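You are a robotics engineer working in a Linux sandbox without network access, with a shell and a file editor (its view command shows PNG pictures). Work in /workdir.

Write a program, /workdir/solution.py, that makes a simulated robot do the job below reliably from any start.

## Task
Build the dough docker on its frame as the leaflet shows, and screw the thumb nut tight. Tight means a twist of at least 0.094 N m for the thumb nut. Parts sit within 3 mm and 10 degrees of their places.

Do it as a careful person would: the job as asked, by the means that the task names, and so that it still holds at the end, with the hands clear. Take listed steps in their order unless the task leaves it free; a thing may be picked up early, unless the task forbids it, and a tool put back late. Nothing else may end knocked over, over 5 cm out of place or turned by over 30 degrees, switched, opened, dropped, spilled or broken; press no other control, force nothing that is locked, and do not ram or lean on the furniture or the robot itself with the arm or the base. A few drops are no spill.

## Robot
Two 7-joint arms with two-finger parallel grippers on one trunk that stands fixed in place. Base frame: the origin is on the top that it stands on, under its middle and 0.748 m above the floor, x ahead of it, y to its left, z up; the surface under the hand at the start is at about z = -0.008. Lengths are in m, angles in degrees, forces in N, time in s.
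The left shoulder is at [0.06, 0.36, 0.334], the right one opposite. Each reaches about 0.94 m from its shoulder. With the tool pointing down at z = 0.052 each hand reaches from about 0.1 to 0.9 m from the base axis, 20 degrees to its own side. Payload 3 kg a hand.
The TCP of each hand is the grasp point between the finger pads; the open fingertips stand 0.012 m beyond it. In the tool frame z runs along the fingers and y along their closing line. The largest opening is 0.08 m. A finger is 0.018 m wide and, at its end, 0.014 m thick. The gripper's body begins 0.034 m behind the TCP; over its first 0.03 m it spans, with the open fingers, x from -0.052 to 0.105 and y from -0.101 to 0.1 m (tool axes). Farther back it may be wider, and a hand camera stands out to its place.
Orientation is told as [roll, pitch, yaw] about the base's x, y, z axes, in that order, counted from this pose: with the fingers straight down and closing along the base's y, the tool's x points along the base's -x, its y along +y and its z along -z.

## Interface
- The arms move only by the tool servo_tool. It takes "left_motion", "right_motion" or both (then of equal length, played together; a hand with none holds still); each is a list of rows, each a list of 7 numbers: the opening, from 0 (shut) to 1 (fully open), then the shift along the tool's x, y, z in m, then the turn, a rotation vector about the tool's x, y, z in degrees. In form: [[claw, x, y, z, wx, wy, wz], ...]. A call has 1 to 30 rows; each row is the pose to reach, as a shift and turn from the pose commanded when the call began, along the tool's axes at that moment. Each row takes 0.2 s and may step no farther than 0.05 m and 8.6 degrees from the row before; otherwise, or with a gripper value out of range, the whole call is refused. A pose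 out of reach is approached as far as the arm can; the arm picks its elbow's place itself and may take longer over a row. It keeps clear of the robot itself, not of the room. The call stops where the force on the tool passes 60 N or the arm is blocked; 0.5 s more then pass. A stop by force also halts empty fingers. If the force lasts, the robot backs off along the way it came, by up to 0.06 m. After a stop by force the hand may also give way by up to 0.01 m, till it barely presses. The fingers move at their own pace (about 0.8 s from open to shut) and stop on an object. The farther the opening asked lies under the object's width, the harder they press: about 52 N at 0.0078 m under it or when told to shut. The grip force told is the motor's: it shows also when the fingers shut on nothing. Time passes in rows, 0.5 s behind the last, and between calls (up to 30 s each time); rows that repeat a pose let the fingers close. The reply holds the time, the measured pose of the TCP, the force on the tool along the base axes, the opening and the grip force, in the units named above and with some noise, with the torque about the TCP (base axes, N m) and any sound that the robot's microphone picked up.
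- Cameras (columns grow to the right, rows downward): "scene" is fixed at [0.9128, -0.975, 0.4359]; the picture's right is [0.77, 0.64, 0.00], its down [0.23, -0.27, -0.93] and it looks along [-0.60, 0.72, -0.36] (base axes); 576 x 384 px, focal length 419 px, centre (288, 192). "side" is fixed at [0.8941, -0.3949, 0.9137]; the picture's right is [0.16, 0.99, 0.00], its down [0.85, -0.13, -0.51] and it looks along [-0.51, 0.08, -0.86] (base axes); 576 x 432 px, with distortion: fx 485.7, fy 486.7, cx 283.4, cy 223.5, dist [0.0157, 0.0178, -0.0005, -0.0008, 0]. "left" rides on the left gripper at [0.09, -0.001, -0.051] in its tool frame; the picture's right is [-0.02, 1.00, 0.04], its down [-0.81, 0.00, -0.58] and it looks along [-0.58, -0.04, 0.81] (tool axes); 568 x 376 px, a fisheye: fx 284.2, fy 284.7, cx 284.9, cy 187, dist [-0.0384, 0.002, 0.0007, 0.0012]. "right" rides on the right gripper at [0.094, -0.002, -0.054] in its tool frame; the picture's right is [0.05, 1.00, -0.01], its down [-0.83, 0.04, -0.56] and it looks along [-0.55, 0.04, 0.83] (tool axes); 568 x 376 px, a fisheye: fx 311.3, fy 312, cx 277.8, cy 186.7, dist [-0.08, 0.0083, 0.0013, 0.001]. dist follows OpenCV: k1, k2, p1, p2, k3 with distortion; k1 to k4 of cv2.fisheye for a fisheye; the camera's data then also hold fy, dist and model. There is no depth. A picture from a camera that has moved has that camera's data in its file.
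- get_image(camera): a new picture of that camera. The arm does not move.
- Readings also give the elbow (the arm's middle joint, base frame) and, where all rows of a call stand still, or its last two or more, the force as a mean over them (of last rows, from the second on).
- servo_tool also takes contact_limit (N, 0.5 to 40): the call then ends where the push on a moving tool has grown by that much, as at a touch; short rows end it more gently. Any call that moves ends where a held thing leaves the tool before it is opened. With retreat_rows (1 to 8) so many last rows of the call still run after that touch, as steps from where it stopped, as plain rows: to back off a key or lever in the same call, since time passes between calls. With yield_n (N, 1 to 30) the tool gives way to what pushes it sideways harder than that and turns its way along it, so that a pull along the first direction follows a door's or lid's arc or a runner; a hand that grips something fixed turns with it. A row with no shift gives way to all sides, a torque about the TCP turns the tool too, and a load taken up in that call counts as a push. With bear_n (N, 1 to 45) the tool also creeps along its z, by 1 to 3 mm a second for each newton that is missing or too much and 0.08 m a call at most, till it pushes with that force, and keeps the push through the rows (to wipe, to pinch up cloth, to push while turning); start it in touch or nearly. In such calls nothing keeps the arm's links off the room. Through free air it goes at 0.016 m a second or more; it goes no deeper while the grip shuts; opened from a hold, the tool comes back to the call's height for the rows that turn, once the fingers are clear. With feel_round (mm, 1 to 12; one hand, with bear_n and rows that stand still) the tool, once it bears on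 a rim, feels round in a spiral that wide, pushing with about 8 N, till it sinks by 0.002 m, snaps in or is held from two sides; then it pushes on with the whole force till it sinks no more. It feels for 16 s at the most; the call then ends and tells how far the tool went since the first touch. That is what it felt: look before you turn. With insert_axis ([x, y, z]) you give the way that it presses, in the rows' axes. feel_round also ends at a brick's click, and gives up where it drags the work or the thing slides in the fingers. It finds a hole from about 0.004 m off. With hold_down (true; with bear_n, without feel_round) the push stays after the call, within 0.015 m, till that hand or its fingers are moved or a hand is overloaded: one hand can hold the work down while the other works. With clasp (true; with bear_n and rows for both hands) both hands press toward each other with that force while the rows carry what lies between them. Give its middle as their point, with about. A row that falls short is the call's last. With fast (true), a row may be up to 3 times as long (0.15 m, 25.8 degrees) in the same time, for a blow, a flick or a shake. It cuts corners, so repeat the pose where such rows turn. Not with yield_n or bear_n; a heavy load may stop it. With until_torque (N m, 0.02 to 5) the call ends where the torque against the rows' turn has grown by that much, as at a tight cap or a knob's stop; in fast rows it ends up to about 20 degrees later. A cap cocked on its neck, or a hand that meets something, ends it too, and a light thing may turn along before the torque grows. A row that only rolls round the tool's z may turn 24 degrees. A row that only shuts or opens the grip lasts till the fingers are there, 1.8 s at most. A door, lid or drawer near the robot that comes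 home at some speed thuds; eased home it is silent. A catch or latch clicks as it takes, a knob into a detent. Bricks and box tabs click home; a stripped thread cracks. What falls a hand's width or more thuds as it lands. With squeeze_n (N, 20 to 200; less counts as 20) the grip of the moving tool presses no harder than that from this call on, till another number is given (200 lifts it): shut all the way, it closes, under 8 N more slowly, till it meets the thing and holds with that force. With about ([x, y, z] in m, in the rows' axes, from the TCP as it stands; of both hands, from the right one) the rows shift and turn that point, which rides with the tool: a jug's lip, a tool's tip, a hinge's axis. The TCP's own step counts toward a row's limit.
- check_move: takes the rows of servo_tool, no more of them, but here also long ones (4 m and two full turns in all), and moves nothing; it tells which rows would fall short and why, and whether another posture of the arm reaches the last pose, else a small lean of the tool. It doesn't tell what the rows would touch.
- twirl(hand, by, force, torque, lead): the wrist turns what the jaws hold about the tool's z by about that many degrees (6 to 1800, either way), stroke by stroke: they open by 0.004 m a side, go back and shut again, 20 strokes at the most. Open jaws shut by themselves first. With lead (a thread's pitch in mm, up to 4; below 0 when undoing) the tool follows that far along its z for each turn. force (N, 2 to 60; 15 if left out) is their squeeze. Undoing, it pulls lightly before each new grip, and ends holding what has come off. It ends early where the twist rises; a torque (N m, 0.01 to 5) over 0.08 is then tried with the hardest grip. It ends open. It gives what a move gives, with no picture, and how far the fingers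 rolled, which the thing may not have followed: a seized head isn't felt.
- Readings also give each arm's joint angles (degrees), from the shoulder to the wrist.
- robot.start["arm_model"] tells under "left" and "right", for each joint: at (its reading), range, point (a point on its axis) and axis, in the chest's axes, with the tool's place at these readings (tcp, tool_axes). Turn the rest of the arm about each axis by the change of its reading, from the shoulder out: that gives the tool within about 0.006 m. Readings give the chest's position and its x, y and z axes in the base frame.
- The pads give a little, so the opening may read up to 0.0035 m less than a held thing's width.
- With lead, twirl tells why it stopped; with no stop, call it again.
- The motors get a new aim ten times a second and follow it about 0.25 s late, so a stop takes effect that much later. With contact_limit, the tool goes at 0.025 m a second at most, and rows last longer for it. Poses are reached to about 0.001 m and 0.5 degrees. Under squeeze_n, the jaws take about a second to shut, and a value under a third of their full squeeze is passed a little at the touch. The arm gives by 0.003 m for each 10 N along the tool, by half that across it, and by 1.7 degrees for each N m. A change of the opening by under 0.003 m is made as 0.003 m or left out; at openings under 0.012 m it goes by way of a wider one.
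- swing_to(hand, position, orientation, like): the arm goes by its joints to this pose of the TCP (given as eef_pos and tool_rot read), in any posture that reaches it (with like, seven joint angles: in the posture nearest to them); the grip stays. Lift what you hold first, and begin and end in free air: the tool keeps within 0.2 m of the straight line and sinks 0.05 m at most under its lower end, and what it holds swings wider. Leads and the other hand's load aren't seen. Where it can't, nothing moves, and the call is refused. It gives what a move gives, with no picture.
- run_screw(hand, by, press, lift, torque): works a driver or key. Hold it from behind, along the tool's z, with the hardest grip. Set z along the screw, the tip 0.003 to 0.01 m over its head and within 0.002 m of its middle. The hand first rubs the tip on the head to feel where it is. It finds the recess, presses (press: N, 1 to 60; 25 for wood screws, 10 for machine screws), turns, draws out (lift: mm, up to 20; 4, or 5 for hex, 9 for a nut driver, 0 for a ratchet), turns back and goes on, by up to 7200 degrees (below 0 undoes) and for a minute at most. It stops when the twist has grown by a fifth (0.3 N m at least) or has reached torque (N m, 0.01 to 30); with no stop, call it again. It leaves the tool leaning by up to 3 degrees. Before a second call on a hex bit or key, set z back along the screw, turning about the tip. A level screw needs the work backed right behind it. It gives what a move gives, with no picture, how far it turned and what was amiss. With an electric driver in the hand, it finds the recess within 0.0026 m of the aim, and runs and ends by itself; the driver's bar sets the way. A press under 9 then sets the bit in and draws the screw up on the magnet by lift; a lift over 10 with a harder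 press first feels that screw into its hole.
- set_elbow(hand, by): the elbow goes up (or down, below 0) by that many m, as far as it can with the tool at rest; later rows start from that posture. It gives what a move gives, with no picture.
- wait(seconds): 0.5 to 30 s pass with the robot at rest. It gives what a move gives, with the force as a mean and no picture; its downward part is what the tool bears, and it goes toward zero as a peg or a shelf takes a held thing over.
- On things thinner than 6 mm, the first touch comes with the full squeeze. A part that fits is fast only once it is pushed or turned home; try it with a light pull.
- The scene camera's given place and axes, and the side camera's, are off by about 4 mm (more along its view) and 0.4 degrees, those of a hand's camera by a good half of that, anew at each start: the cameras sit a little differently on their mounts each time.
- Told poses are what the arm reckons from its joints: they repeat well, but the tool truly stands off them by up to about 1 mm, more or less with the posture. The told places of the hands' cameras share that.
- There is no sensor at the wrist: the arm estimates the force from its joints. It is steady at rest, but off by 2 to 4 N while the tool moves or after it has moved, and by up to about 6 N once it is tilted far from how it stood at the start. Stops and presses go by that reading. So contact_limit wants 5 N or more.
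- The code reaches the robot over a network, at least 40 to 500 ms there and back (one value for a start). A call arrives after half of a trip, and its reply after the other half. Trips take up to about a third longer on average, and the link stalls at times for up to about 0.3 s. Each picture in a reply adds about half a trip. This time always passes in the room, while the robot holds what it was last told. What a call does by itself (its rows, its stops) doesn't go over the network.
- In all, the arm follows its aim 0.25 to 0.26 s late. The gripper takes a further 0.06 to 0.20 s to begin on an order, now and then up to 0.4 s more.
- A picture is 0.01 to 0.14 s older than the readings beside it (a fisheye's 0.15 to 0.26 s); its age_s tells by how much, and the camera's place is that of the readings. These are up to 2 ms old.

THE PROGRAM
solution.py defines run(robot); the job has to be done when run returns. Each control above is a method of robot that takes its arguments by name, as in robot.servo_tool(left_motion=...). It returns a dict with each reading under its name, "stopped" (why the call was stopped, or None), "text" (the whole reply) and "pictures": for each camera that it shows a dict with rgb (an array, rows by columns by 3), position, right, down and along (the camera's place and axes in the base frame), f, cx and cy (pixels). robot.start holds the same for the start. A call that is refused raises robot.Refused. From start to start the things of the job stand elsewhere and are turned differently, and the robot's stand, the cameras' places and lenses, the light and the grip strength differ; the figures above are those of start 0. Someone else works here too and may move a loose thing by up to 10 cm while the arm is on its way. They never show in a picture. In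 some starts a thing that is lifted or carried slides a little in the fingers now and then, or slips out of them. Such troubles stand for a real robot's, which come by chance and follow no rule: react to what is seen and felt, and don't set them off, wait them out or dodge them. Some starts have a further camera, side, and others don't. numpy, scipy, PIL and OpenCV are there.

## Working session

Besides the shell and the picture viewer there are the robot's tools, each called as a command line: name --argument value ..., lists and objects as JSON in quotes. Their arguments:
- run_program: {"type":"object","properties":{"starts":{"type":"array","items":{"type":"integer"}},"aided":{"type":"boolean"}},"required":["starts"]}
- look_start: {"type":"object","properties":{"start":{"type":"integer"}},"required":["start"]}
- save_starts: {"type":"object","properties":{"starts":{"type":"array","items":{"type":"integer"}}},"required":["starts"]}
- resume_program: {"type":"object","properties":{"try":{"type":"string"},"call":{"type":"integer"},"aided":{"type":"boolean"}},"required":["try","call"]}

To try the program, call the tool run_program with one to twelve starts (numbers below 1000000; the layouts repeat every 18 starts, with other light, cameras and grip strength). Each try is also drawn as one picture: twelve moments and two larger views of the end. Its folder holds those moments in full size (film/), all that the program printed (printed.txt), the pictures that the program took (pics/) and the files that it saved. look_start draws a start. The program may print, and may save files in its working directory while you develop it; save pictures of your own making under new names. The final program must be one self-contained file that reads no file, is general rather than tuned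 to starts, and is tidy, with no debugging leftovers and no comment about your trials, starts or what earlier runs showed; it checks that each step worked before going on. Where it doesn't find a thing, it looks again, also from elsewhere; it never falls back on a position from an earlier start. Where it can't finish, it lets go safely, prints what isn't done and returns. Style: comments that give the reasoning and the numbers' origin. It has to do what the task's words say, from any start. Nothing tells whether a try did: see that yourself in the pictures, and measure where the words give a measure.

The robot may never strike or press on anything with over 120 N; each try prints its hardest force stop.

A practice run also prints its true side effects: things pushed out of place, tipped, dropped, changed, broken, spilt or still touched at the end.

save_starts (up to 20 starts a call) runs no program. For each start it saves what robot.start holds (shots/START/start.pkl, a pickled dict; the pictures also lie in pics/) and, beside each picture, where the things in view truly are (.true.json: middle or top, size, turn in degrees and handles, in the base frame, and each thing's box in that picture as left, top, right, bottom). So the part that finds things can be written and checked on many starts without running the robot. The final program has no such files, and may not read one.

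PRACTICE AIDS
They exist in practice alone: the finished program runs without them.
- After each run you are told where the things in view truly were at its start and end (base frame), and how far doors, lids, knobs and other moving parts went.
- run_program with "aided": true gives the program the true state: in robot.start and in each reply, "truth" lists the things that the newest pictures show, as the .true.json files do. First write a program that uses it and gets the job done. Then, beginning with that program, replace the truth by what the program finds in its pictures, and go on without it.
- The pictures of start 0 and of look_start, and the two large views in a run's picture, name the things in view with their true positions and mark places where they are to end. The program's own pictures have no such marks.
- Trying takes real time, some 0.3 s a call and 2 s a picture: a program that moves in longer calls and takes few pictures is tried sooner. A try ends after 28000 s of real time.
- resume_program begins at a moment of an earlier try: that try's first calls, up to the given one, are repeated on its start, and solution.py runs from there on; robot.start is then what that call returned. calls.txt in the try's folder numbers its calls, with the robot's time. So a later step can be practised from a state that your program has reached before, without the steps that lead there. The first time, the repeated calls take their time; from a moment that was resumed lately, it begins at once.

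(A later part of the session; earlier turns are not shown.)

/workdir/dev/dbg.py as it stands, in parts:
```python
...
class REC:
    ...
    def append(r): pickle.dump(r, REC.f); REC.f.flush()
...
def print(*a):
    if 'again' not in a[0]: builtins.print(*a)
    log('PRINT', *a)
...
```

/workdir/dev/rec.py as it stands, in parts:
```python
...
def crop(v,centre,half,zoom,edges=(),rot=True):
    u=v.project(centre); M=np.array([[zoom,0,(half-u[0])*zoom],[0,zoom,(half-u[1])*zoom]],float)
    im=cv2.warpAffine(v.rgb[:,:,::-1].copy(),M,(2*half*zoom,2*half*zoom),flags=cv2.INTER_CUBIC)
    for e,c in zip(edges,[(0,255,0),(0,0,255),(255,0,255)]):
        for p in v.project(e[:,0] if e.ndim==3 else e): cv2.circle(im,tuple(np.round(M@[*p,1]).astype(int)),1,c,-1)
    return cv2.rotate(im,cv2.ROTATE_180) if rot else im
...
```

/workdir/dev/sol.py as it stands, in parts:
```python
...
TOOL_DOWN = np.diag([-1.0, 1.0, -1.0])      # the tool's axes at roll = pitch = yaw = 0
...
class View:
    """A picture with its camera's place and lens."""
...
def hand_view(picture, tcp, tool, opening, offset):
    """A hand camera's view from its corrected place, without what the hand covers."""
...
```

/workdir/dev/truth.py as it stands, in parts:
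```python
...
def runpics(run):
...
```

run_program --starts '[448,449,450,451,452,453,454,455,456,457,458,459]'

```text
start 448: the program ran to its end; ended at 1144 s after 615 calls; force stops 0; side effects: none; picture: runs/054_start448/film.png
truly, at the start (base frame, m): end bush middle [0.476, -0.444, -0.003], turned -35.0 degrees; spiked disc middle [0.067, -0.174, -0.001], turned 65.0 degrees; spacer middle [0.324, -0.459, -0.002], turned -139.0 degrees; spiked disc middle [0.334, 0.135, -0.001], turned -145.0 degrees; spacer middle [0.342, -0.495, -0.002], turned 33.0 degrees; spiked disc middle [0.232, -0.285, -0.001], turned 49.0 degrees; spacer middle [0.47, -0.153, -0.002], turned 106.0 degrees; spiked disc middle [0.169, -0.179, -0.001], turned -94.0 degrees; spacer middle [0.231, -0.178, -0.002], turned -126.0 degrees; spiked disc middle [0.307, -0.295, -0.001], turned -91.0 degrees; spacer middle [0.338, -0.39, -0.002], turned -110.0 degrees; spiked disc middle [0.06, 0.083, -0.001], turned -114.0 degrees; end bush middle [0.385, -0.065, -0.003], turned -46.0 degrees; thumb nut middle [0.534, -0.207, 0.004], turned 48.0 degrees; leaflet middle [0.616, -0.033, 0.117], turned -51.0 degrees; docker frame middle [0.401, -0.23, 0.083], turned -47.0 degrees
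truly, at the end (base frame, m): end bush middle [0.339, -0.162, 0.145], turned -34.0 degrees; spiked disc middle [0.339, -0.162, 0.097], turned 104.0 degrees; spacer middle [0.339, -0.162, 0.107], turned -136.0 degrees; spiked disc middle [0.339, -0.162, 0.116], turned -166.0 degrees; spacer middle [0.339, -0.162, 0.126], turned 35.0 degrees; spiked disc middle [0.339, -0.162, 0.058], turned 44.0 degrees; spacer middle [0.339, -0.162, 0.067], turned 134.0 degrees; spiked disc middle [0.339, -0.162, 0.077], turned -76.0 degrees; spacer middle [0.339, -0.162, 0.048], turned 172.0 degrees; spiked disc middle [0.339, -0.162, 0.038], turned -137.0 degrees; spacer middle [0.339, -0.162, 0.087], turned -59.0 degrees; spiked disc middle [0.339, -0.162, 0.136], turned -46.0 degrees; end bush middle [0.339, -0.162, 0.029], turned -1.0 degrees; thumb nut middle [0.339, -0.162, 0.161], turned 29.0 degrees
All parts are on the axle, and the thumb nut is tight.

start 449: the program ran to its end; ended at 1150 s after 613 calls; force stops 0; side effects: none; picture: runs/054_start449/film.png
truly, at the start (base frame, m): end bush middle [0.595, -0.143, -0.002], turned 83.0 degrees; spiked disc middle [0.217, 0.017, 0.0], turned -38.0 degrees; spacer middle [0.44, -0.44, -0.001], turned -106.0 degrees; spiked disc middle [0.351, -0.105, 0.0], turned 17.0 degrees; spacer middle [0.647, -0.39, -0.001], turned 107.0 degrees; spiked disc middle [0.146, -0.106, 0.0], turned 116.0 degrees; spacer middle [0.427, -0.137, -0.001], turned 108.0 degrees; spiked disc middle [0.462, -0.055, 0.0], turned 149.0 degrees; spacer middle [0.474, -0.401, -0.001], turned 38.0 degrees; spiked disc middle [0.317, -0.26, 0.0], turned -135.0 degrees; spacer middle [0.707, -0.296, -0.001],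 turned -99.0 degrees; spiked disc middle [0.194, -0.348, 0.0], turned -124.0 degrees; end bush middle [0.558, -0.324, -0.002], turned -132.0 degrees; thumb nut middle [0.563, -0.195, 0.005], turned -3.0 degrees; leaflet middle [0.664, 0.037, 0.119], turned -48.0 degrees; docker frame middle [0.463, -0.223, 0.09], turned -39.0 degrees
truly, at the end (base frame, m): end bush middle [0.387, -0.161, 0.033], turned 133.0 degrees; spiked disc middle [0.388, -0.16, 0.126], turned -36.0 degrees; spacer middle [0.387, -0.161, 0.094], turned -107.0 degrees; spiked disc middle [0.388, -0.16, 0.084], turned 23.0 degrees; spacer middle [0.388, -0.16, 0.136], turned 108.0 degrees; spiked disc middle [0.388, -0.16, 0.105], turned 113.0 degrees; spacer middle [0.387, -0.161, 0.053], turned 22.0 degrees; spiked disc middle [0.387, -0.161, 0.063], turned 143.0 degrees; spacer middle [0.387, -0.161, 0.074], turned 35.0 degrees; spiked disc middle [0.387, -0.162, 0.042], turned -127.0 degrees; spacer middle [0.388, -0.16, 0.115], turned -99.0 degrees; spiked disc middle [0.388, -0.16, 0.147], turned -65.0 degrees; end bush middle [0.388, -0.16, 0.156], turned -121.0 degrees; thumb nut middle [0.388, -0.159, 0.174], turned -164.0 degrees
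Trying again: the fingers did not close on the spiked disc.
All parts are on the axle, and the thumb nut is tight.

start 450: the program ran to its end; ended at 1223 s after 632 calls; force stops 0; side effects: none; picture: runs/054_start450/film.png
truly, at the start (base frame, m): end bush middle [0.317, -0.448, -0.004], turned 95.0 degrees; spiked disc middle [0.587, -0.561, -0.003], turned 28.0 degrees; spacer middle [0.435, -0.219, -0.003], turned 34.0 degrees; spiked disc middle [0.279, 0.019, -0.003], turned -107.0 degrees; spacer middle [0.056, -0.202, -0.003], turned -129.0 degrees; spiked disc middle [0.154, 0.028, -0.003], turned -106.0 degrees; spacer middle [0.375, -0.415, -0.003], turned 46.0 degrees; spiked disc middle [0.546, -0.235, -0.003], turned -8.0 degrees; spacer middle [0.329, -0.361, -0.003], turned -158.0 degrees; spiked disc middle [0.364, -0.137, -0.003], turned 54.0 degrees; spacer middle [0.665, -0.52, -0.003], turned -127.0 degrees; spiked disc middle [0.281, -0.126, -0.003], turned -72.0 degrees; end bush middle [0.379, -0.311, -0.004], turned -104.0 degrees; thumb nut middle [0.217, -0.211, 0.002], turned -175.0 degrees; docker frame middle [0.438, -0.287, 0.083], turned -43.0 degrees; leaflet middle [0.687, -0.055, 0.125], turned -40.0 degrees
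truly, at the end (base frame, m): end bush middle [0.374, -0.228, 0.146], turned 138.0 degrees; spiked disc middle [0.374, -0.228, 0.117], turned -11.0 degrees; spacer middle [0.374, -0.228, 0.127], turned 99.0 degrees; spiked disc middle [0.374, -0.228, 0.097], turned -102.0 degrees; spacer middle [0.374, -0.228, 0.087], turned -117.0 degrees; spiked disc middle [0.374, -0.228, 0.137], turned -161.0 degrees; spacer middle [0.374, -0.228, 0.067], turned 62.0 degrees; spiked disc middle [0.374, -0.228, 0.077], turned -132.0 degrees; spacer middle [0.374, -0.228, 0.047], turned -155.0 degrees; spiked disc middle [0.374, -0.228, 0.037], turned -11.0 degrees; spacer middle [0.374, -0.228, 0.107], turned -125.0 degrees; spiked disc middle [0.374, -0.228, 0.057], turned -102.0 degrees; end bush middle [0.374, -0.228, 0.028], turned -102.0 degrees; thumb nut middle [0.374, -0.228, 0.163], turned 172.0 degrees
Trying again: the spacer slipped out of the fingers.
Trying again: the spiked disc slipped out of the fingers.
All parts are on the axle, and the thumb nut is tight.

start 451: the program ran to its end; ended at 1033 s after 572 calls; force stops 0; side effects: none; picture: runs/054_start451/film.png
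truly, at the start (base frame, m): end bush middle [0.175, 0.117, 0.002], turned -106.0 degrees; spiked disc middle [0.725, 0.427, 0.003], turned -64.0 degrees; spacer middle [0.313, 0.014, 0.003], turned -180.0 degrees; spiked disc middle [0.519, 0.343, 0.003], turned 88.0 degrees; spacer middle [0.103, 0.168, 0.003], turned 31.0 degrees; spiked disc middle [0.53, 0.244, 0.003], turned -141.0 degrees; spacer middle [0.246, -0.014, 0.003], turned 170.0 degrees; spiked disc middle [0.661, 0.165, 0.003], turned 172.0 degrees; spacer middle [0.293, 0.332, 0.003], turned -70.0 degrees; spiked disc middle [0.466, 0.458, 0.003], turned -84.0 degrees; spacer middle [0.248, 0.248, 0.003], turned -169.0 degrees; spiked disc middle [0.316, 0.253, 0.003], turned -135.0 degrees; end bush middle [0.446, 0.07, 0.002], turned -150.0 degrees; thumb nut middle [0.579, 0.321, 0.008], turned -76.0 degrees; docker frame middle [0.337, 0.117, 0.091], turned -141.0 degrees; leaflet middle [0.525, -0.121, 0.13], turned -150.0 degrees
truly, at the end (base frame, m): end bush middle [0.411, 0.175, 0.156], turned -106.0 degrees; spiked disc middle [0.411, 0.175, 0.147], turned -82.0 degrees; spacer middle [0.41, 0.176, 0.075], turned -129.0 degrees; spiked disc middle [0.41, 0.176, 0.085], turned 69.0 degrees; spacer middle [0.411, 0.175, 0.137], turned 17.0 degrees; spiked disc middle [0.41, 0.176, 0.065], turned -171.0 degrees; spacer middle [0.411, 0.175, 0.116], turned 161.0 degrees; spiked disc middle [0.411, 0.175, 0.106], turned 159.0 degrees; spiked disc middle [0.411, 0.175, 0.126], turned -81.0 degrees; spacer middle [0.41, 0.176, 0.055], turned -100.0 degrees; spiked disc middle [0.41, 0.175, 0.044], turned -140.0 degrees; end bush middle [0.411, 0.176, 0.035], turned -29.0 degrees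; thumb nut middle [0.411, 0.175, 0.173], turned 62.0 degrees
All parts are on the axle, and the thumb nut is tight.

start 452: the program ran to its end; ended at 1316 s after 592 calls; force stops 0; side effects: none; picture: runs/054_start452/film.png
truly, at the start (base frame, m): end bush middle [0.329, -0.065, 0.001], turned -99.0 degrees; spiked disc middle [0.273, -0.19, 0.002], turned -95.0 degrees; spacer middle [0.455, -0.154, 0.002], turned 7.0 degrees; spiked disc middle [0.441, 0.189, 0.002], turned -125.0 degrees; spacer middle [0.494, -0.43, 0.002], turned -27.0 degrees; spiked disc middle [0.118, -0.063, 0.002], turned -19.0 degrees; spacer middle [0.333, -0.488, 0.002], turned -8.0 degrees; spiked disc middle [0.451, -0.035, 0.002], turned -46.0 degrees; spacer middle [0.259, -0.269, 0.002], turned 104.0 degrees; spiked disc middle [0.533, -0.264, 0.002], turned -22.0 degrees; spacer middle [0.336, -0.436, 0.002], turned 48.0 degrees; spiked disc middle [0.265, -0.445, 0.002], turned 90.0 degrees; end bush middle [0.564, -0.155, 0.001], turned -12.0 degrees; thumb nut middle [0.517, 0.078, 0.007], turned 137.0 degrees; docker frame middle [0.399, -0.259, 0.088], turned -86.0 degrees; leaflet middle [0.715, -0.21, 0.124], turned -81.0 degrees
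truly, at the end (base frame, m): end bush middle [0.393, -0.165, 0.033], turned 7.0 degrees; spiked disc middle [0.393, -0.165, 0.042], turned -54.0 degrees; spacer middle [0.393, -0.166, 0.072], turned -141.0 degrees; spiked disc middle [0.392, -0.166, 0.142], turned -146.0 degrees; spacer middle [0.393, -0.166, 0.112], turned -26.0 degrees; spiked disc middle [0.393, -0.166, 0.102], turned 34.0 degrees; spacer middle [0.392, -0.166, 0.132], turned 38.0 degrees; spiked disc middle [0.393, -0.166, 0.062], turned -56.0 degrees; spacer middle [0.393, -0.166, 0.052], turned 74.0 degrees; spiked disc middle [0.393, -0.166, 0.082], turned 4.0 degrees; spacer middle [0.393, -0.166, 0.092], turned 94.0 degrees; spiked disc middle [0.392, -0.166, 0.122], turned 153.0 degrees; end bush middle [0.392, -0.166, 0.151], turned 47.0 degrees; thumb nut middle [0.392, -0.166, 0.168], turned -79.0 degrees
Trying again: the spiked disc has slid in the fingers.
All parts are on the axle, and the thumb nut is tight.

start 453: the program ran to its end; ended at 1112 s after 596 calls; force stops 0; side effects: none; picture: runs/054_start453/film.png
truly, at the start (base frame, m): end bush middle [0.218, 0.135, -0.001], turned 149.0 degrees; spiked disc middle [0.645, 0.458, 0.0], turned -118.0 degrees; spacer middle [0.367, 0.244, 0.0], turned -59.0 degrees; spiked disc middle [0.683, 0.283, 0.0], turned 159.0 degrees; spacer middle [0.373, 0.059, 0.0], turned 126.0 degrees; spiked disc middle [0.54, 0.26, 0.0], turned -165.0 degrees; spacer middle [0.408, 0.103, 0.0], turned 130.0 degrees; spiked disc middle [0.579, 0.178, 0.0], turned -57.0 degrees; spacer middle [0.299, 0.224, 0.0], turned -132.0 degrees; spiked disc middle [0.333, 0.323, 0.0], turned -47.0 degrees; spacer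 middle [0.109, 0.135, 0.0], turned -137.0 degrees; spiked disc middle [0.431, 0.426, 0.0], turned -50.0 degrees; end bush middle [0.275, 0.01, -0.001], turned 23.0 degrees; thumb nut middle [0.182, 0.186, 0.006], turned 114.0 degrees; leaflet middle [0.61, -0.1, 0.118], turned -141.0 degrees; docker frame middle [0.362, 0.139, 0.088], turned -138.0 degrees
truly, at the end (base frame, m): end bush middle [0.431, 0.201, 0.032], turned 155.0 degrees; spiked disc middle [0.433, 0.2, 0.144], turned -138.0 degrees; spacer middle [0.432, 0.201, 0.052], turned -44.0 degrees; spiked disc middle [0.433, 0.2, 0.123], turned 162.0 degrees; spacer middle [0.433, 0.2, 0.113], turned 117.0 degrees; spiked disc middle [0.432, 0.201, 0.041], turned -137.0 degrees; spacer middle [0.432, 0.2, 0.072], turned -155.0 degrees; spiked disc middle [0.432, 0.2, 0.062], turned -17.0 degrees; spacer middle [0.433, 0.2, 0.093], turned -68.0 degrees; spiked disc middle [0.432, 0.2, 0.082], turned -47.0 degrees; spacer middle [0.433, 0.2, 0.133], turned -145.0 degrees; spiked disc middle [0.433, 0.2, 0.103], turned -49.0 degrees; end bush middle [0.433, 0.199, 0.153], turned 23.0 degrees; thumb nut middle [0.433, 0.199, 0.17], turned 128.0 degrees
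All parts are on the axle, and the thumb nut is tight.

start 454: the program ran to its end; ended at 1168 s after 573 calls; force stops 0; side effects: none; picture: runs/054_start454/film.png
truly, at the start (base frame, m): end bush middle [0.451, -0.083, -0.002], turned 6.0 degrees; spiked disc middle [0.184, 0.006, -0.001], turned 31.0 degrees; spacer middle [0.547, -0.264, -0.001], turned 86.0 degrees; spiked disc middle [0.124, -0.188, -0.001], turned 106.0 degrees; spacer middle [0.713, -0.251, -0.001], turned 115.0 degrees; spiked disc middle [0.121, -0.08, -0.001], turned 76.0 degrees; spacer middle [0.262, -0.062, -0.001], turned 168.0 degrees; spiked disc middle [0.367, -0.025, -0.001], turned -29.0 degrees; spacer middle [0.194, -0.249, -0.001], turned -35.0 degrees; spiked disc middle [0.279, 0.144, -0.001], turned -33.0 degrees; spacer middle [0.568, -0.094, -0.001], turned 93.0 degrees; spiked disc middle [0.496, -0.363, -0.001], turned -66.0 degrees; end bush middle [0.489, -0.137, -0.002], turned -40.0 degrees; thumb nut middle [0.306, -0.232, 0.004], turned -21.0 degrees; leaflet middle [0.63, 0.081, 0.126], turned -48.0 degrees; docker frame middle [0.41, -0.194, 0.089], turned -49.0 degrees
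truly, at the end (base frame, m): end bush middle [0.345, -0.12, 0.032], turned 37.0 degrees; spiked disc middle [0.345, -0.12, 0.062], turned 12.0 degrees; spacer middle [0.345, -0.119, 0.114], turned 133.0 degrees; spiked disc middle [0.345, -0.119, 0.104], turned -107.0 degrees; spacer middle [0.345, -0.119, 0.135], turned 117.0 degrees; spiked disc middle [0.345, -0.119, 0.083], turned -18.0 degrees; spacer middle [0.345, -0.12, 0.051], turned 155.0 degrees; spiked disc middle [0.345, -0.12, 0.041], turned -78.0 degrees; spacer middle [0.345, -0.12, 0.072], turned -2.0 degrees; spiked disc middle [0.345, -0.12, 0.125], turned -47.0 degrees; spacer middle [0.345, -0.119, 0.093], turned 109.0 degrees; spiked disc middle [0.345, -0.119, 0.146], turned -47.0 degrees; end bush middle [0.345, -0.119, 0.155], turned -38.0 degrees; thumb nut middle [0.345, -0.12, 0.172], turned -91.0 degrees
All parts are on the axle, and the thumb nut is tight.

start 455: the program ran to its end; ended at 1141 s after 590 calls; force stops 0; side effects: none; picture: runs/054_start455/film.png
truly, at the start (base frame, m): end bush middle [0.223, 0.008, -0.004], turned 17.0 degrees; spiked disc middle [0.586, 0.461, -0.002], turned 179.0 degrees; spacer middle [0.337, 0.251, -0.003], turned 37.0 degrees; spiked disc middle [0.487, 0.392, -0.002], turned 94.0 degrees; spacer middle [0.307, 0.035, -0.003], turned 119.0 degrees; spiked disc middle [0.38, 0.358, -0.002], turned -55.0 degrees; spacer middle [0.436, 0.175, -0.003], turned 90.0 degrees; spiked disc middle [0.457, 0.08, -0.002], turned 161.0 degrees; spacer middle [0.217, 0.289, -0.003], turned 33.0 degrees; spiked disc middle [0.469, 0.491, -0.002], turned -88.0 degrees; spacer middle [0.288, 0.346, -0.003], turned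 -145.0 degrees; spiked disc middle [0.186, 0.169, -0.002], turned 21.0 degrees; end bush middle [0.485, 0.183, -0.004], turned 92.0 degrees; thumb nut middle [0.388, 0.046, 0.003], turned -55.0 degrees; leaflet middle [0.565, -0.042, 0.128], turned -131.0 degrees; docker frame middle [0.321, 0.148, 0.091], turned -133.0 degrees
truly, at the end (base frame, m): end bush middle [0.391, 0.219, 0.16], turned 106.0 degrees; spiked disc middle [0.391, 0.219, 0.15], turned 166.0 degrees; spacer middle [0.391, 0.219, 0.139], turned 92.0 degrees; spiked disc middle [0.39, 0.22, 0.085], turned 76.0 degrees; spacer middle [0.391, 0.219, 0.117], turned -47.0 degrees; spiked disc middle [0.39, 0.22, 0.041], turned -43.0 degrees; spacer middle [0.39, 0.22, 0.096], turned -180.0 degrees; spiked disc middle [0.39, 0.22, 0.063], turned 136.0 degrees; spacer middle [0.39, 0.22, 0.074], turned -147.0 degrees; spiked disc middle [0.391, 0.219, 0.128], turned -134.0 degrees; spacer middle [0.39, 0.22, 0.052], turned -171.0 degrees; spiked disc middle [0.39, 0.22, 0.107], turned 16.0 degrees; end bush middle [0.39, 0.22, 0.032], turned 59.0 degrees; thumb nut middle [0.391, 0.219, 0.178], turned -134.0 degrees
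Trying again: the end bush is no longer where it was.
All parts are on the axle, and the thumb nut is tight.

start 456: the program ran to its end; ended at 1177 s after 578 calls; force stops 0; side effects: none; picture: runs/054_start456/film.png
truly, at the start (base frame, m): end bush middle [0.383, -0.454, -0.002], turned 99.0 degrees; spiked disc middle [0.174, 0.102, -0.001], turned 66.0 degrees; spacer middle [0.312, -0.329, -0.001], turned 130.0 degrees; spiked disc middle [0.315, -0.08, -0.001], turned -141.0 degrees; spacer middle [0.461, -0.086, -0.001], turned 135.0 degrees; spiked disc middle [0.143, -0.025, -0.001], turned -175.0 degrees; spacer middle [0.589, -0.328, -0.001], turned -135.0 degrees; spiked disc middle [0.255, -0.413, -0.001], turned -36.0 degrees; spacer middle [0.566, -0.192, -0.001], turned 76.0 degrees; spiked disc middle [0.24, -0.102, -0.001], turned 174.0 degrees; spacer middle [0.521, -0.167, -0.001], turned -31.0 degrees; spiked disc middle [0.189, -0.225, -0.001], turned -77.0 degrees; end bush middle [0.44, -0.198, -0.002], turned 1.0 degrees; thumb nut middle [0.585, -0.246, 0.005], turned -158.0 degrees; leaflet middle [0.658, -0.019, 0.127], turned -49.0 degrees; docker frame middle [0.399, -0.226, 0.09], turned -45.0 degrees
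truly, at the end (base frame, m): end bush middle [0.329, -0.155, 0.157], turned 100.0 degrees; spiked disc middle [0.329, -0.155, 0.148], turned 75.0 degrees; spacer middle [0.329, -0.156, 0.074], turned 117.0 degrees; spiked disc middle [0.329, -0.156, 0.042], turned -106.0 degrees; spacer middle [0.329, -0.155, 0.052], turned 155.0 degrees; spiked disc middle [0.329, -0.155, 0.105], turned 136.0 degrees; spacer middle [0.329, -0.155, 0.137], turned -89.0 degrees; spiked disc middle [0.329, -0.155, 0.126], turned -75.0 degrees; spacer middle [0.329, -0.155, 0.095], turned 78.0 degrees; spiked disc middle [0.329, -0.155, 0.063], turned 164.0 degrees; spacer middle [0.329, -0.155, 0.116], turned -107.0 degrees; spiked disc middle [0.33, -0.155, 0.084], turned -135.0 degrees; end bush middle [0.329, -0.155, 0.032], turned 107.0 degrees; thumb nut middle [0.329, -0.155, 0.175], turned -79.0 degrees
Trying again: the fingers did not close on the spacer.
All parts are on the axle, and the thumb nut is tight.

start 457: the program ran to its end; ended at 1116 s after 612 calls; force stops 0; side effects: none; picture: runs/054_start457/film.png
truly, at the start (base frame, m): end bush middle [0.431, -0.022, -0.005], turned -165.0 degrees; spiked disc middle [0.239, 0.538, -0.004], turned -101.0 degrees; spacer middle [0.28, -0.037, -0.004], turned -90.0 degrees; spiked disc middle [0.261, 0.649, -0.004], turned 152.0 degrees; spacer middle [0.373, -0.056, -0.004], turned -168.0 degrees; spiked disc middle [0.271, 0.444, -0.004], turned 152.0 degrees; spacer middle [0.376, 0.059, -0.004], turned 31.0 degrees; spiked disc middle [0.505, 0.434, -0.004], turned -81.0 degrees; spacer middle [0.487, 0.176, -0.004], turned 30.0 degrees; spiked disc middle [0.526, 0.285,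 -0.004], turned -161.0 degrees; spacer middle [0.291, 0.069, -0.004], turned 159.0 degrees; spiked disc middle [0.462, 0.588, -0.004], turned -171.0 degrees; end bush middle [0.332, 0.371, -0.005], turned 37.0 degrees; thumb nut middle [0.252, 0.289, 0.001], turned 9.0 degrees; docker frame middle [0.392, 0.247, 0.08], turned -96.0 degrees
truly, at the end (base frame, m): end bush middle [0.402, 0.338, 0.027], turned -127.0 degrees; spiked disc middle [0.403, 0.337, 0.113], turned -153.0 degrees; spacer middle [0.403, 0.337, 0.104], turned -84.0 degrees; spiked disc middle [0.403, 0.337, 0.133], turned -1.0 degrees; spacer middle [0.403, 0.337, 0.123], turned -163.0 degrees; spiked disc middle [0.403, 0.337, 0.055], turned 141.0 degrees; spacer middle [0.403, 0.337, 0.065], turned 27.0 degrees; spiked disc middle [0.402, 0.337, 0.074], turned -94.0 degrees; spacer middle [0.402, 0.337, 0.045], turned 129.0 degrees; spiked disc middle [0.402, 0.338, 0.035], turned 141.0 degrees; spacer middle [0.402, 0.337, 0.084], turned -166.0 degrees; spiked disc middle [0.403, 0.337, 0.094], turned 178.0 degrees; end bush middle [0.403, 0.337, 0.142], turned 113.0 degrees; thumb nut middle [0.403, 0.337, 0.158], turned -70.0 degrees
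Trying again: the end bush slipped out of the fingers.
Trying again: the spiked disc has slid in the fingers.
Trying again: the spiked disc slipped out of the fingers.
All parts are on the axle, and the thumb nut is tight.

start 458: the program ran to its end; ended at 1003 s after 504 calls; force stops 0; side effects: none; picture: runs/054_start458/film.png
truly, at the start (base frame, m): end bush middle [0.432, 0.37, 0.001], turned -96.0 degrees; spiked disc middle [0.765, 0.302, 0.003], turned 68.0 degrees; spacer middle [0.209, 0.026, 0.002], turned 125.0 degrees; spiked disc middle [0.657, 0.245, 0.003], turned -48.0 degrees; spacer middle [0.577, 0.323, 0.002], turned 161.0 degrees; spiked disc middle [0.467, 0.054, 0.003], turned 168.0 degrees; spacer middle [0.314, 0.017, 0.002], turned -97.0 degrees; spiked disc middle [0.184, 0.178, 0.003], turned 65.0 degrees; spacer middle [0.018, 0.144, 0.002], turned 124.0 degrees; spiked disc middle [0.409, 0.004, 0.003], turned 139.0 degrees; spacer middle [0.332, -0.035, 0.002], turned 68.0 degrees; spiked disc middle [0.466, 0.45, 0.003], turned 38.0 degrees; end bush middle [0.263, 0.038, 0.001], turned -10.0 degrees; thumb nut middle [0.378, 0.263, 0.008], turned -163.0 degrees; leaflet middle [0.632, -0.068, 0.131], turned -139.0 degrees; docker frame middle [0.363, 0.125, 0.086], turned -141.0 degrees
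truly, at the end (base frame, m): end bush middle [0.433, 0.181, 0.033], turned -109.0 degrees; spiked disc middle [0.434, 0.181, 0.138], turned 70.0 degrees; spacer middle [0.433, 0.181, 0.109], turned 153.0 degrees; spiked disc middle [0.433, 0.181, 0.08], turned -53.0 degrees; spacer middle [0.433, 0.181, 0.051], turned 158.0 degrees; spiked disc middle [0.433, 0.181, 0.042], turned -171.0 degrees; spacer middle [0.434, 0.181, 0.071], turned 70.0 degrees; spiked disc middle [0.434, 0.181, 0.1], turned 70.0 degrees; spacer middle [0.434, 0.181, 0.129], turned 110.0 degrees; spiked disc middle [0.433, 0.181, 0.061], turned 158.0 degrees; spacer middle [0.433, 0.181, 0.09], turned 114.0 degrees; spiked disc middle [0.434, 0.181, 0.119], turned 39.0 degrees; end bush middle [0.434, 0.181, 0.147], turned 78.0 degrees; thumb nut middle [0.434, 0.181, 0.163], turned 157.0 degrees
All parts are on the axle, and the thumb nut is tight.

start 459: the program ran to its end; ended at 1159 s after 715 calls; force stops 0; side effects: none; picture: runs/054_start459/film.png
truly, at the start (base frame, m): end bush middle [0.575, -0.257, -0.005], turned -153.0 degrees; spiked disc middle [0.284, -0.108, -0.004], turned -93.0 degrees; spacer middle [0.696, -0.343, -0.004], turned 91.0 degrees; spiked disc middle [0.189, 0.024, -0.004], turned 55.0 degrees; spacer middle [0.649, -0.41, -0.004], turned 37.0 degrees; spiked disc middle [0.402, -0.112, -0.004], turned -105.0 degrees; spacer middle [0.418, -0.296, -0.004], turned 48.0 degrees; spiked disc middle [0.409, 0.031, -0.004], turned 70.0 degrees; spacer middle [0.495, -0.097, -0.004], turned 50.0 degrees; spiked disc middle [0.691, -0.56, -0.004], turned -148.0 degrees; spacer middle [0.564, -0.143, -0.004], turned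 77.0 degrees; spiked disc middle [0.285, -0.284, -0.004], turned -151.0 degrees; end bush middle [0.651, -0.343, -0.005], turned -26.0 degrees; thumb nut middle [0.457, -0.408, 0.001], turned -63.0 degrees; leaflet middle [0.738, -0.058, 0.129], turned -47.0 degrees; docker frame middle [0.5, -0.294, 0.084], turned -49.0 degrees
truly, at the end (base frame, m): end bush middle [0.439, -0.224, 0.028], turned 179.0 degrees; spiked disc middle [0.439, -0.225, 0.058], turned -108.0 degrees; spacer middle [0.438, -0.225, 0.13], turned 91.0 degrees; spiked disc middle [0.438, -0.224, 0.099], turned 43.0 degrees; spacer middle [0.438, -0.225, 0.109], turned 66.0 degrees; spiked disc middle [0.45, -0.166, 0.002], turned -109.0 degrees; spacer middle [0.439, -0.224, 0.048], turned 79.0 degrees; spiked disc middle [0.438, -0.224, 0.078], turned 71.0 degrees; spacer middle [0.438, -0.224, 0.068], turned 58.0 degrees; spiked disc middle [0.438, -0.225, 0.119], turned -138.0 degrees; spacer middle [0.438, -0.224, 0.089], turned 79.0 degrees; spiked disc middle [0.439, -0.224, 0.037], turned -77.0 degrees; end bush middle [0.651, -0.343, -0.005], turned -26.0 degrees; thumb nut middle [0.457, -0.408, 0.001], turned -63.0 degrees
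Trying again: the spiked disc slipped out of the fingers.
Trying again: the spiked disc was not seen clearly.
Trying again: the spacer has slid in the fingers.
Trying again: the spiked disc was not seen clearly.
Trying again: the spiked disc was not seen clearly.
Trying again: the spiked disc was not seen clearly.
Trying again: the fingers did not get down beside the spiked disc.
Trying again: the spiked disc was not seen clearly.
Trying again: the spiked disc was not seen clearly.
Trying again: the spiked disc was not seen clearly.
Not done: no spiked disc was found that a hand can pick up. Still to be fitted: spiked disc, end bush, thumb nut.
```

```bash
cd /workdir/dev; cat > t_459.py <<'E'
from rec import *; from truth import runpics
P=np.array([.45,-.166,.002])
def near_views(run='054_start459'):
    ps={p['name']:p for p in runpics(run)}; out=[]
    for n,p in ps.items():
        cam=n[4:]
        if cam not in('left','right'): continue
        v=View(p); q=View(ps['000_'+cam]); tool=v.axes.T@q.axes@TOOL_DOWN; tcp=v.position-tool@[.092,0,-.052]
        if np.linalg.norm(tcp-P)<.1: v=hand_view(p,tcp,tool,.066,np.zeros(3)); v.name=n; out.append(v)
    return out
if __name__=='__main__':
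    vs=near_views(); print([v.name for v in vs])
    ims=[crop(v,P,85,2) for v in vs[-10:]]; ims+=[ims[0]*0]*(-len(ims)%5)
    cv2.imwrite('../view/a.png',np.vstack([np.hstack(ims[i:i+5]) for i in range(0,len(ims),5)]))
E
python3 t_459.py
```

```text
['119_right', '122_right', '127_right', '155_right', '162_right', '167_right', '188_right', '268_right', '484_right', '498_left', '511_right', '518_right', '523_right', '528_right', '543_left', '555_right', '558_right', '562_right', '565_right']
```

View /workdir/view/a.png

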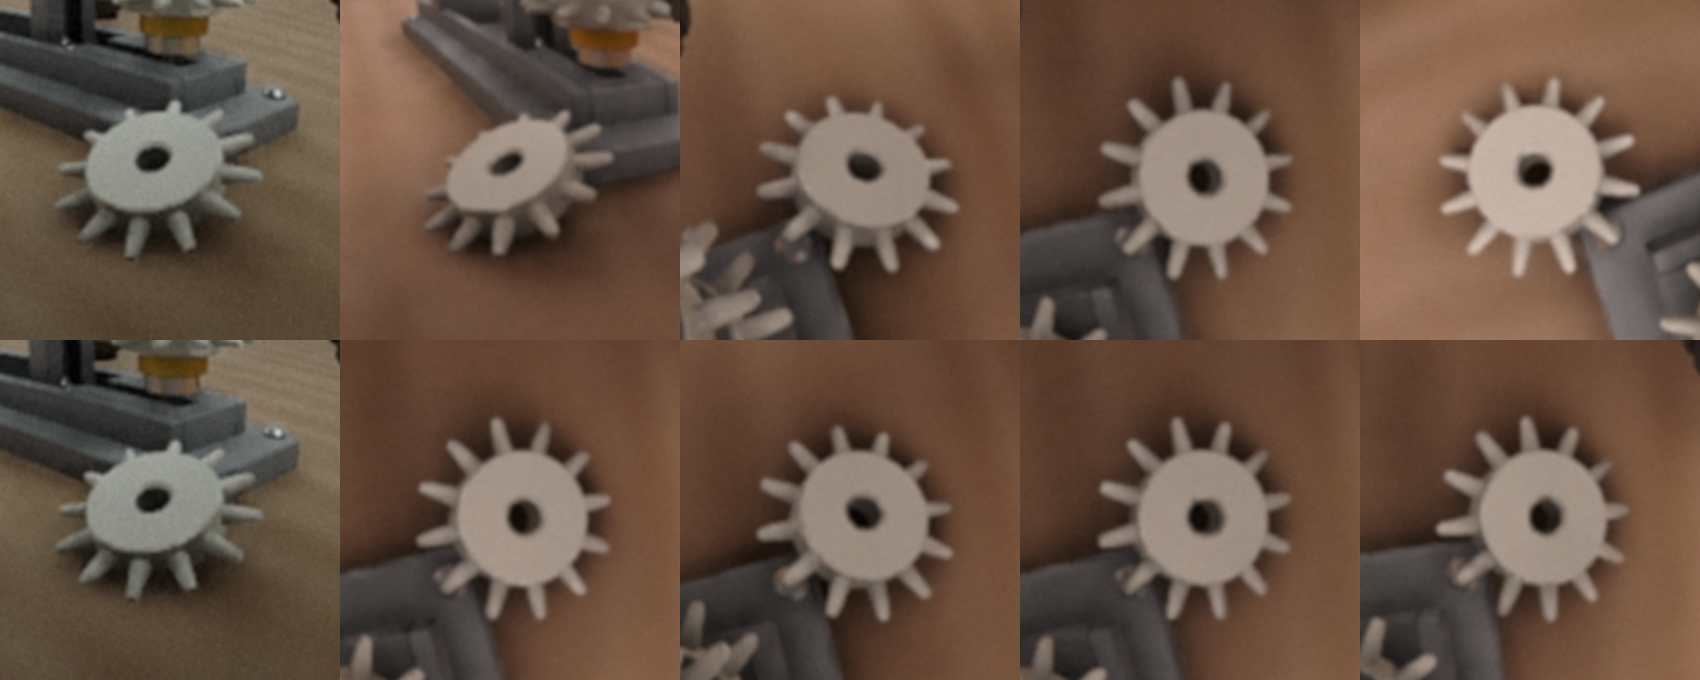

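```bash
cd /workdir/dev; wc -l src/*; cat src/50_measure.py
```

```text
   12 src/05_head.py
   91 src/10_geometry.py
  143 src/20_views.py
  271 src/40_find.py
  100 src/45_outlines.py
   49 src/47_eye.py
   93 src/50_measure.py
  189 src/60_arm.py
  285 src/70_room.py
  552 src/80_job.py
 1785 total
# ---------------------------------------------------------------------------
# Measuring things from near by
# ---------------------------------------------------------------------------

def measure_frame(views, frame):
    """The frame's outline, which also gives the table's height and the kit's size."""
    def shaft(eye):
        return rod_edges(eye, 0.045 * UP, 0.155 * UP, AXLE_RADIUS, 40)

    axes = turn_by(frame.yaw * UP)
    axle = fit_shape(views, shaft, frame.foot, axes, 1.0, trials(span(0.012, 0.0005), span(0.012, 0.0005)),
                     shift=(0.001, 0.001, 0))
    return fit_shape(views, frame_edges, axle.place, axes, 1.0,
                     trials(z=span(0.012, 0.001), yaw=span(4, 0.5), scale=span(0.08, 0.005)),
                     shift=(0.001, 0.001, 0.002), turn=(0, 0, 1), size=0.01)


def tilted_fits(view, part, scale):
    """The other ways in which a part may lie: on its rim or, the nut, on its head."""
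    kind, shifts = part.kind, trials(span(0.011, 0.001), span(0.011, 0.001))
    for tilt, toward in [*lattice([90], np.arange(0, 360, 15))] + [(180, 0)] * (kind is NUT):
        axes = turn_by(toward * UP) @ turn_by([0, tilt, 0])
        middle = part.place + scale * (kind.radius if tilt == 90 else kind.height / 2) * UP
        fit = fit_shape([view], partial(part_edges, kind), middle - scale * kind.height / 2 * axes[:, 2],
                        axes, scale, np.hstack([shifts[:, :3] @ axes, shifts[:, 3:]]),
                        shift=[0.001] * 3, turn=(5 * (tilt == 90), 0, 0))
        if kind is NUT and unit(fit.place - view.position) @ axes[:, 2] > 0.25:
            # Its outline is the same from both ends, but from this one its bore has to show black.
            ring = kind.bore * heading(np.arange(0, 360, 45)) @ axes.T
            bore, boss = (view.read(view.smooth, fit.place + times * ring)[0].mean() for times in (0.4, 1.6))
            fit.share += 0.4 - 0.5 * bore / max(boss, bore, 0.01)
        yield fit


def measure_part(view, part, scale):
    """A part on the table. The second of the fit's axes lies level, a quarter turn on from Part.turn.
    From some sides two ways to lie look alike; then it stays with the one believed so far."""
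    turns = span(13.5, 3) if part.kind is DISC else (0,)
    fits = [fit_shape([view], partial(part_edges, part.kind), part.place, np.eye(3), scale,
                      trials(span(0.011, 0.0008), span(0.011, 0.0008), yaw=turns),
                      shift=(0.002, 0.002, 0), turn=(0, 0, 3 * (part.kind is DISC)), size=0.02)]
    if part.kind is not DISC:
        fits += tilted_fits(view, part, scale)
    return max(fits, key=lambda fit: fit.share + 0.06 * (abs(slope(fit.axes) - part.tilt) < 45))


def measure_tip(views, frame, bare):
    """The axle's tip. The frame has about a degree of play in its stand, so the tip wanders. Its height
    stays, and is no longer sought once it is known: glints lower on the thread can look like the top."""
    unsure = 0.003 if len(frame.heights) < 3 else 0.0
    return fit_shape(views, partial(tip_edges, length=min(bare - 0.002, 0.04)), frame.tip, np.eye(3), frame.scale,
                     trials(span(0.005, 0.0004), span(0.005, 0.0004), span(unsure, 0.001)),
                     shift=(0.001, 0.001, 0.001), turn=(0.5, 0.5, 0))


def measure_held(view, kind, foot, scale):
    """A part in the upright hand, whose foot is expected at this place in the tool frame."""
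    axes = view.tool @ TOOL_DOWN

    def edges(eye):     # a disc is held between its spikes
        between = turn_by(15 * UP)
        return part_edges(kind, eye @ between) @ between.T

    return fit_shape([view], edges, view.tcp + view.tool @ foot, axes, scale,
                     trials(x=span(0.012, 0.0003)),
                     shift=(0.002, 0.0005, 0.0002), turn=(1, 2, 2), size=0.01)


def measure_nut(views, frame):
    """The nut, anywhere on the thread. Turning it may walk the frame along the slot in its stand,
    so unless it shows clearly where the tip was, it is sought over the whole slot."""
    def near(tip):
        return fit_shape(views, partial(part_edges, NUT), at_height(tip, frame.tip[2] - 0.007), np.eye(3),
                         frame.scale, trials(span(0.009, 0.0006), span(0.009, 0.0006), span(0.009, 0.00075)),
                         shift=(0.001, 0.001, 0.001), turn=(1, 1, 0))

    fits = [near(frame.tip)]
    if fits[0].share < 0.45:
        fits += [near(frame.foot + slid * heading(frame.yaw)) for slid in (0.0, 0.014, 0.028, 0.042)]
    return max(fits, key=lambda fit: fit.share)


def measure_stacked(views, kind, frame, foot_z):
    """A part on the axle, with its foot at this height or, if it has stuck on the way, higher.
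    The frame may have slid a little toward its handle, and lean a little to either side."""
    share = (foot_z - frame.foot[2]) / (frame.tip[2] - frame.foot[2])
    place = frame.foot + share * (frame.tip - frame.foot)
    changes = trials(0.002 + span(0.003, 0.001), span(0.004 * share ** 2, 0.001),
                     np.arange(-0.005, frame.tip[2] - foot_z, 0.001), yaw=span(13.5, 3) if kind is DISC else (0,))
    return fit_shape(views, partial(part_edges, kind), place, turn_by(frame.yaw * UP), frame.scale, changes,
                     shift=(0.0006, 0.0006, 0.003), turn=(0, 0, 3 * (kind is DISC)))
```

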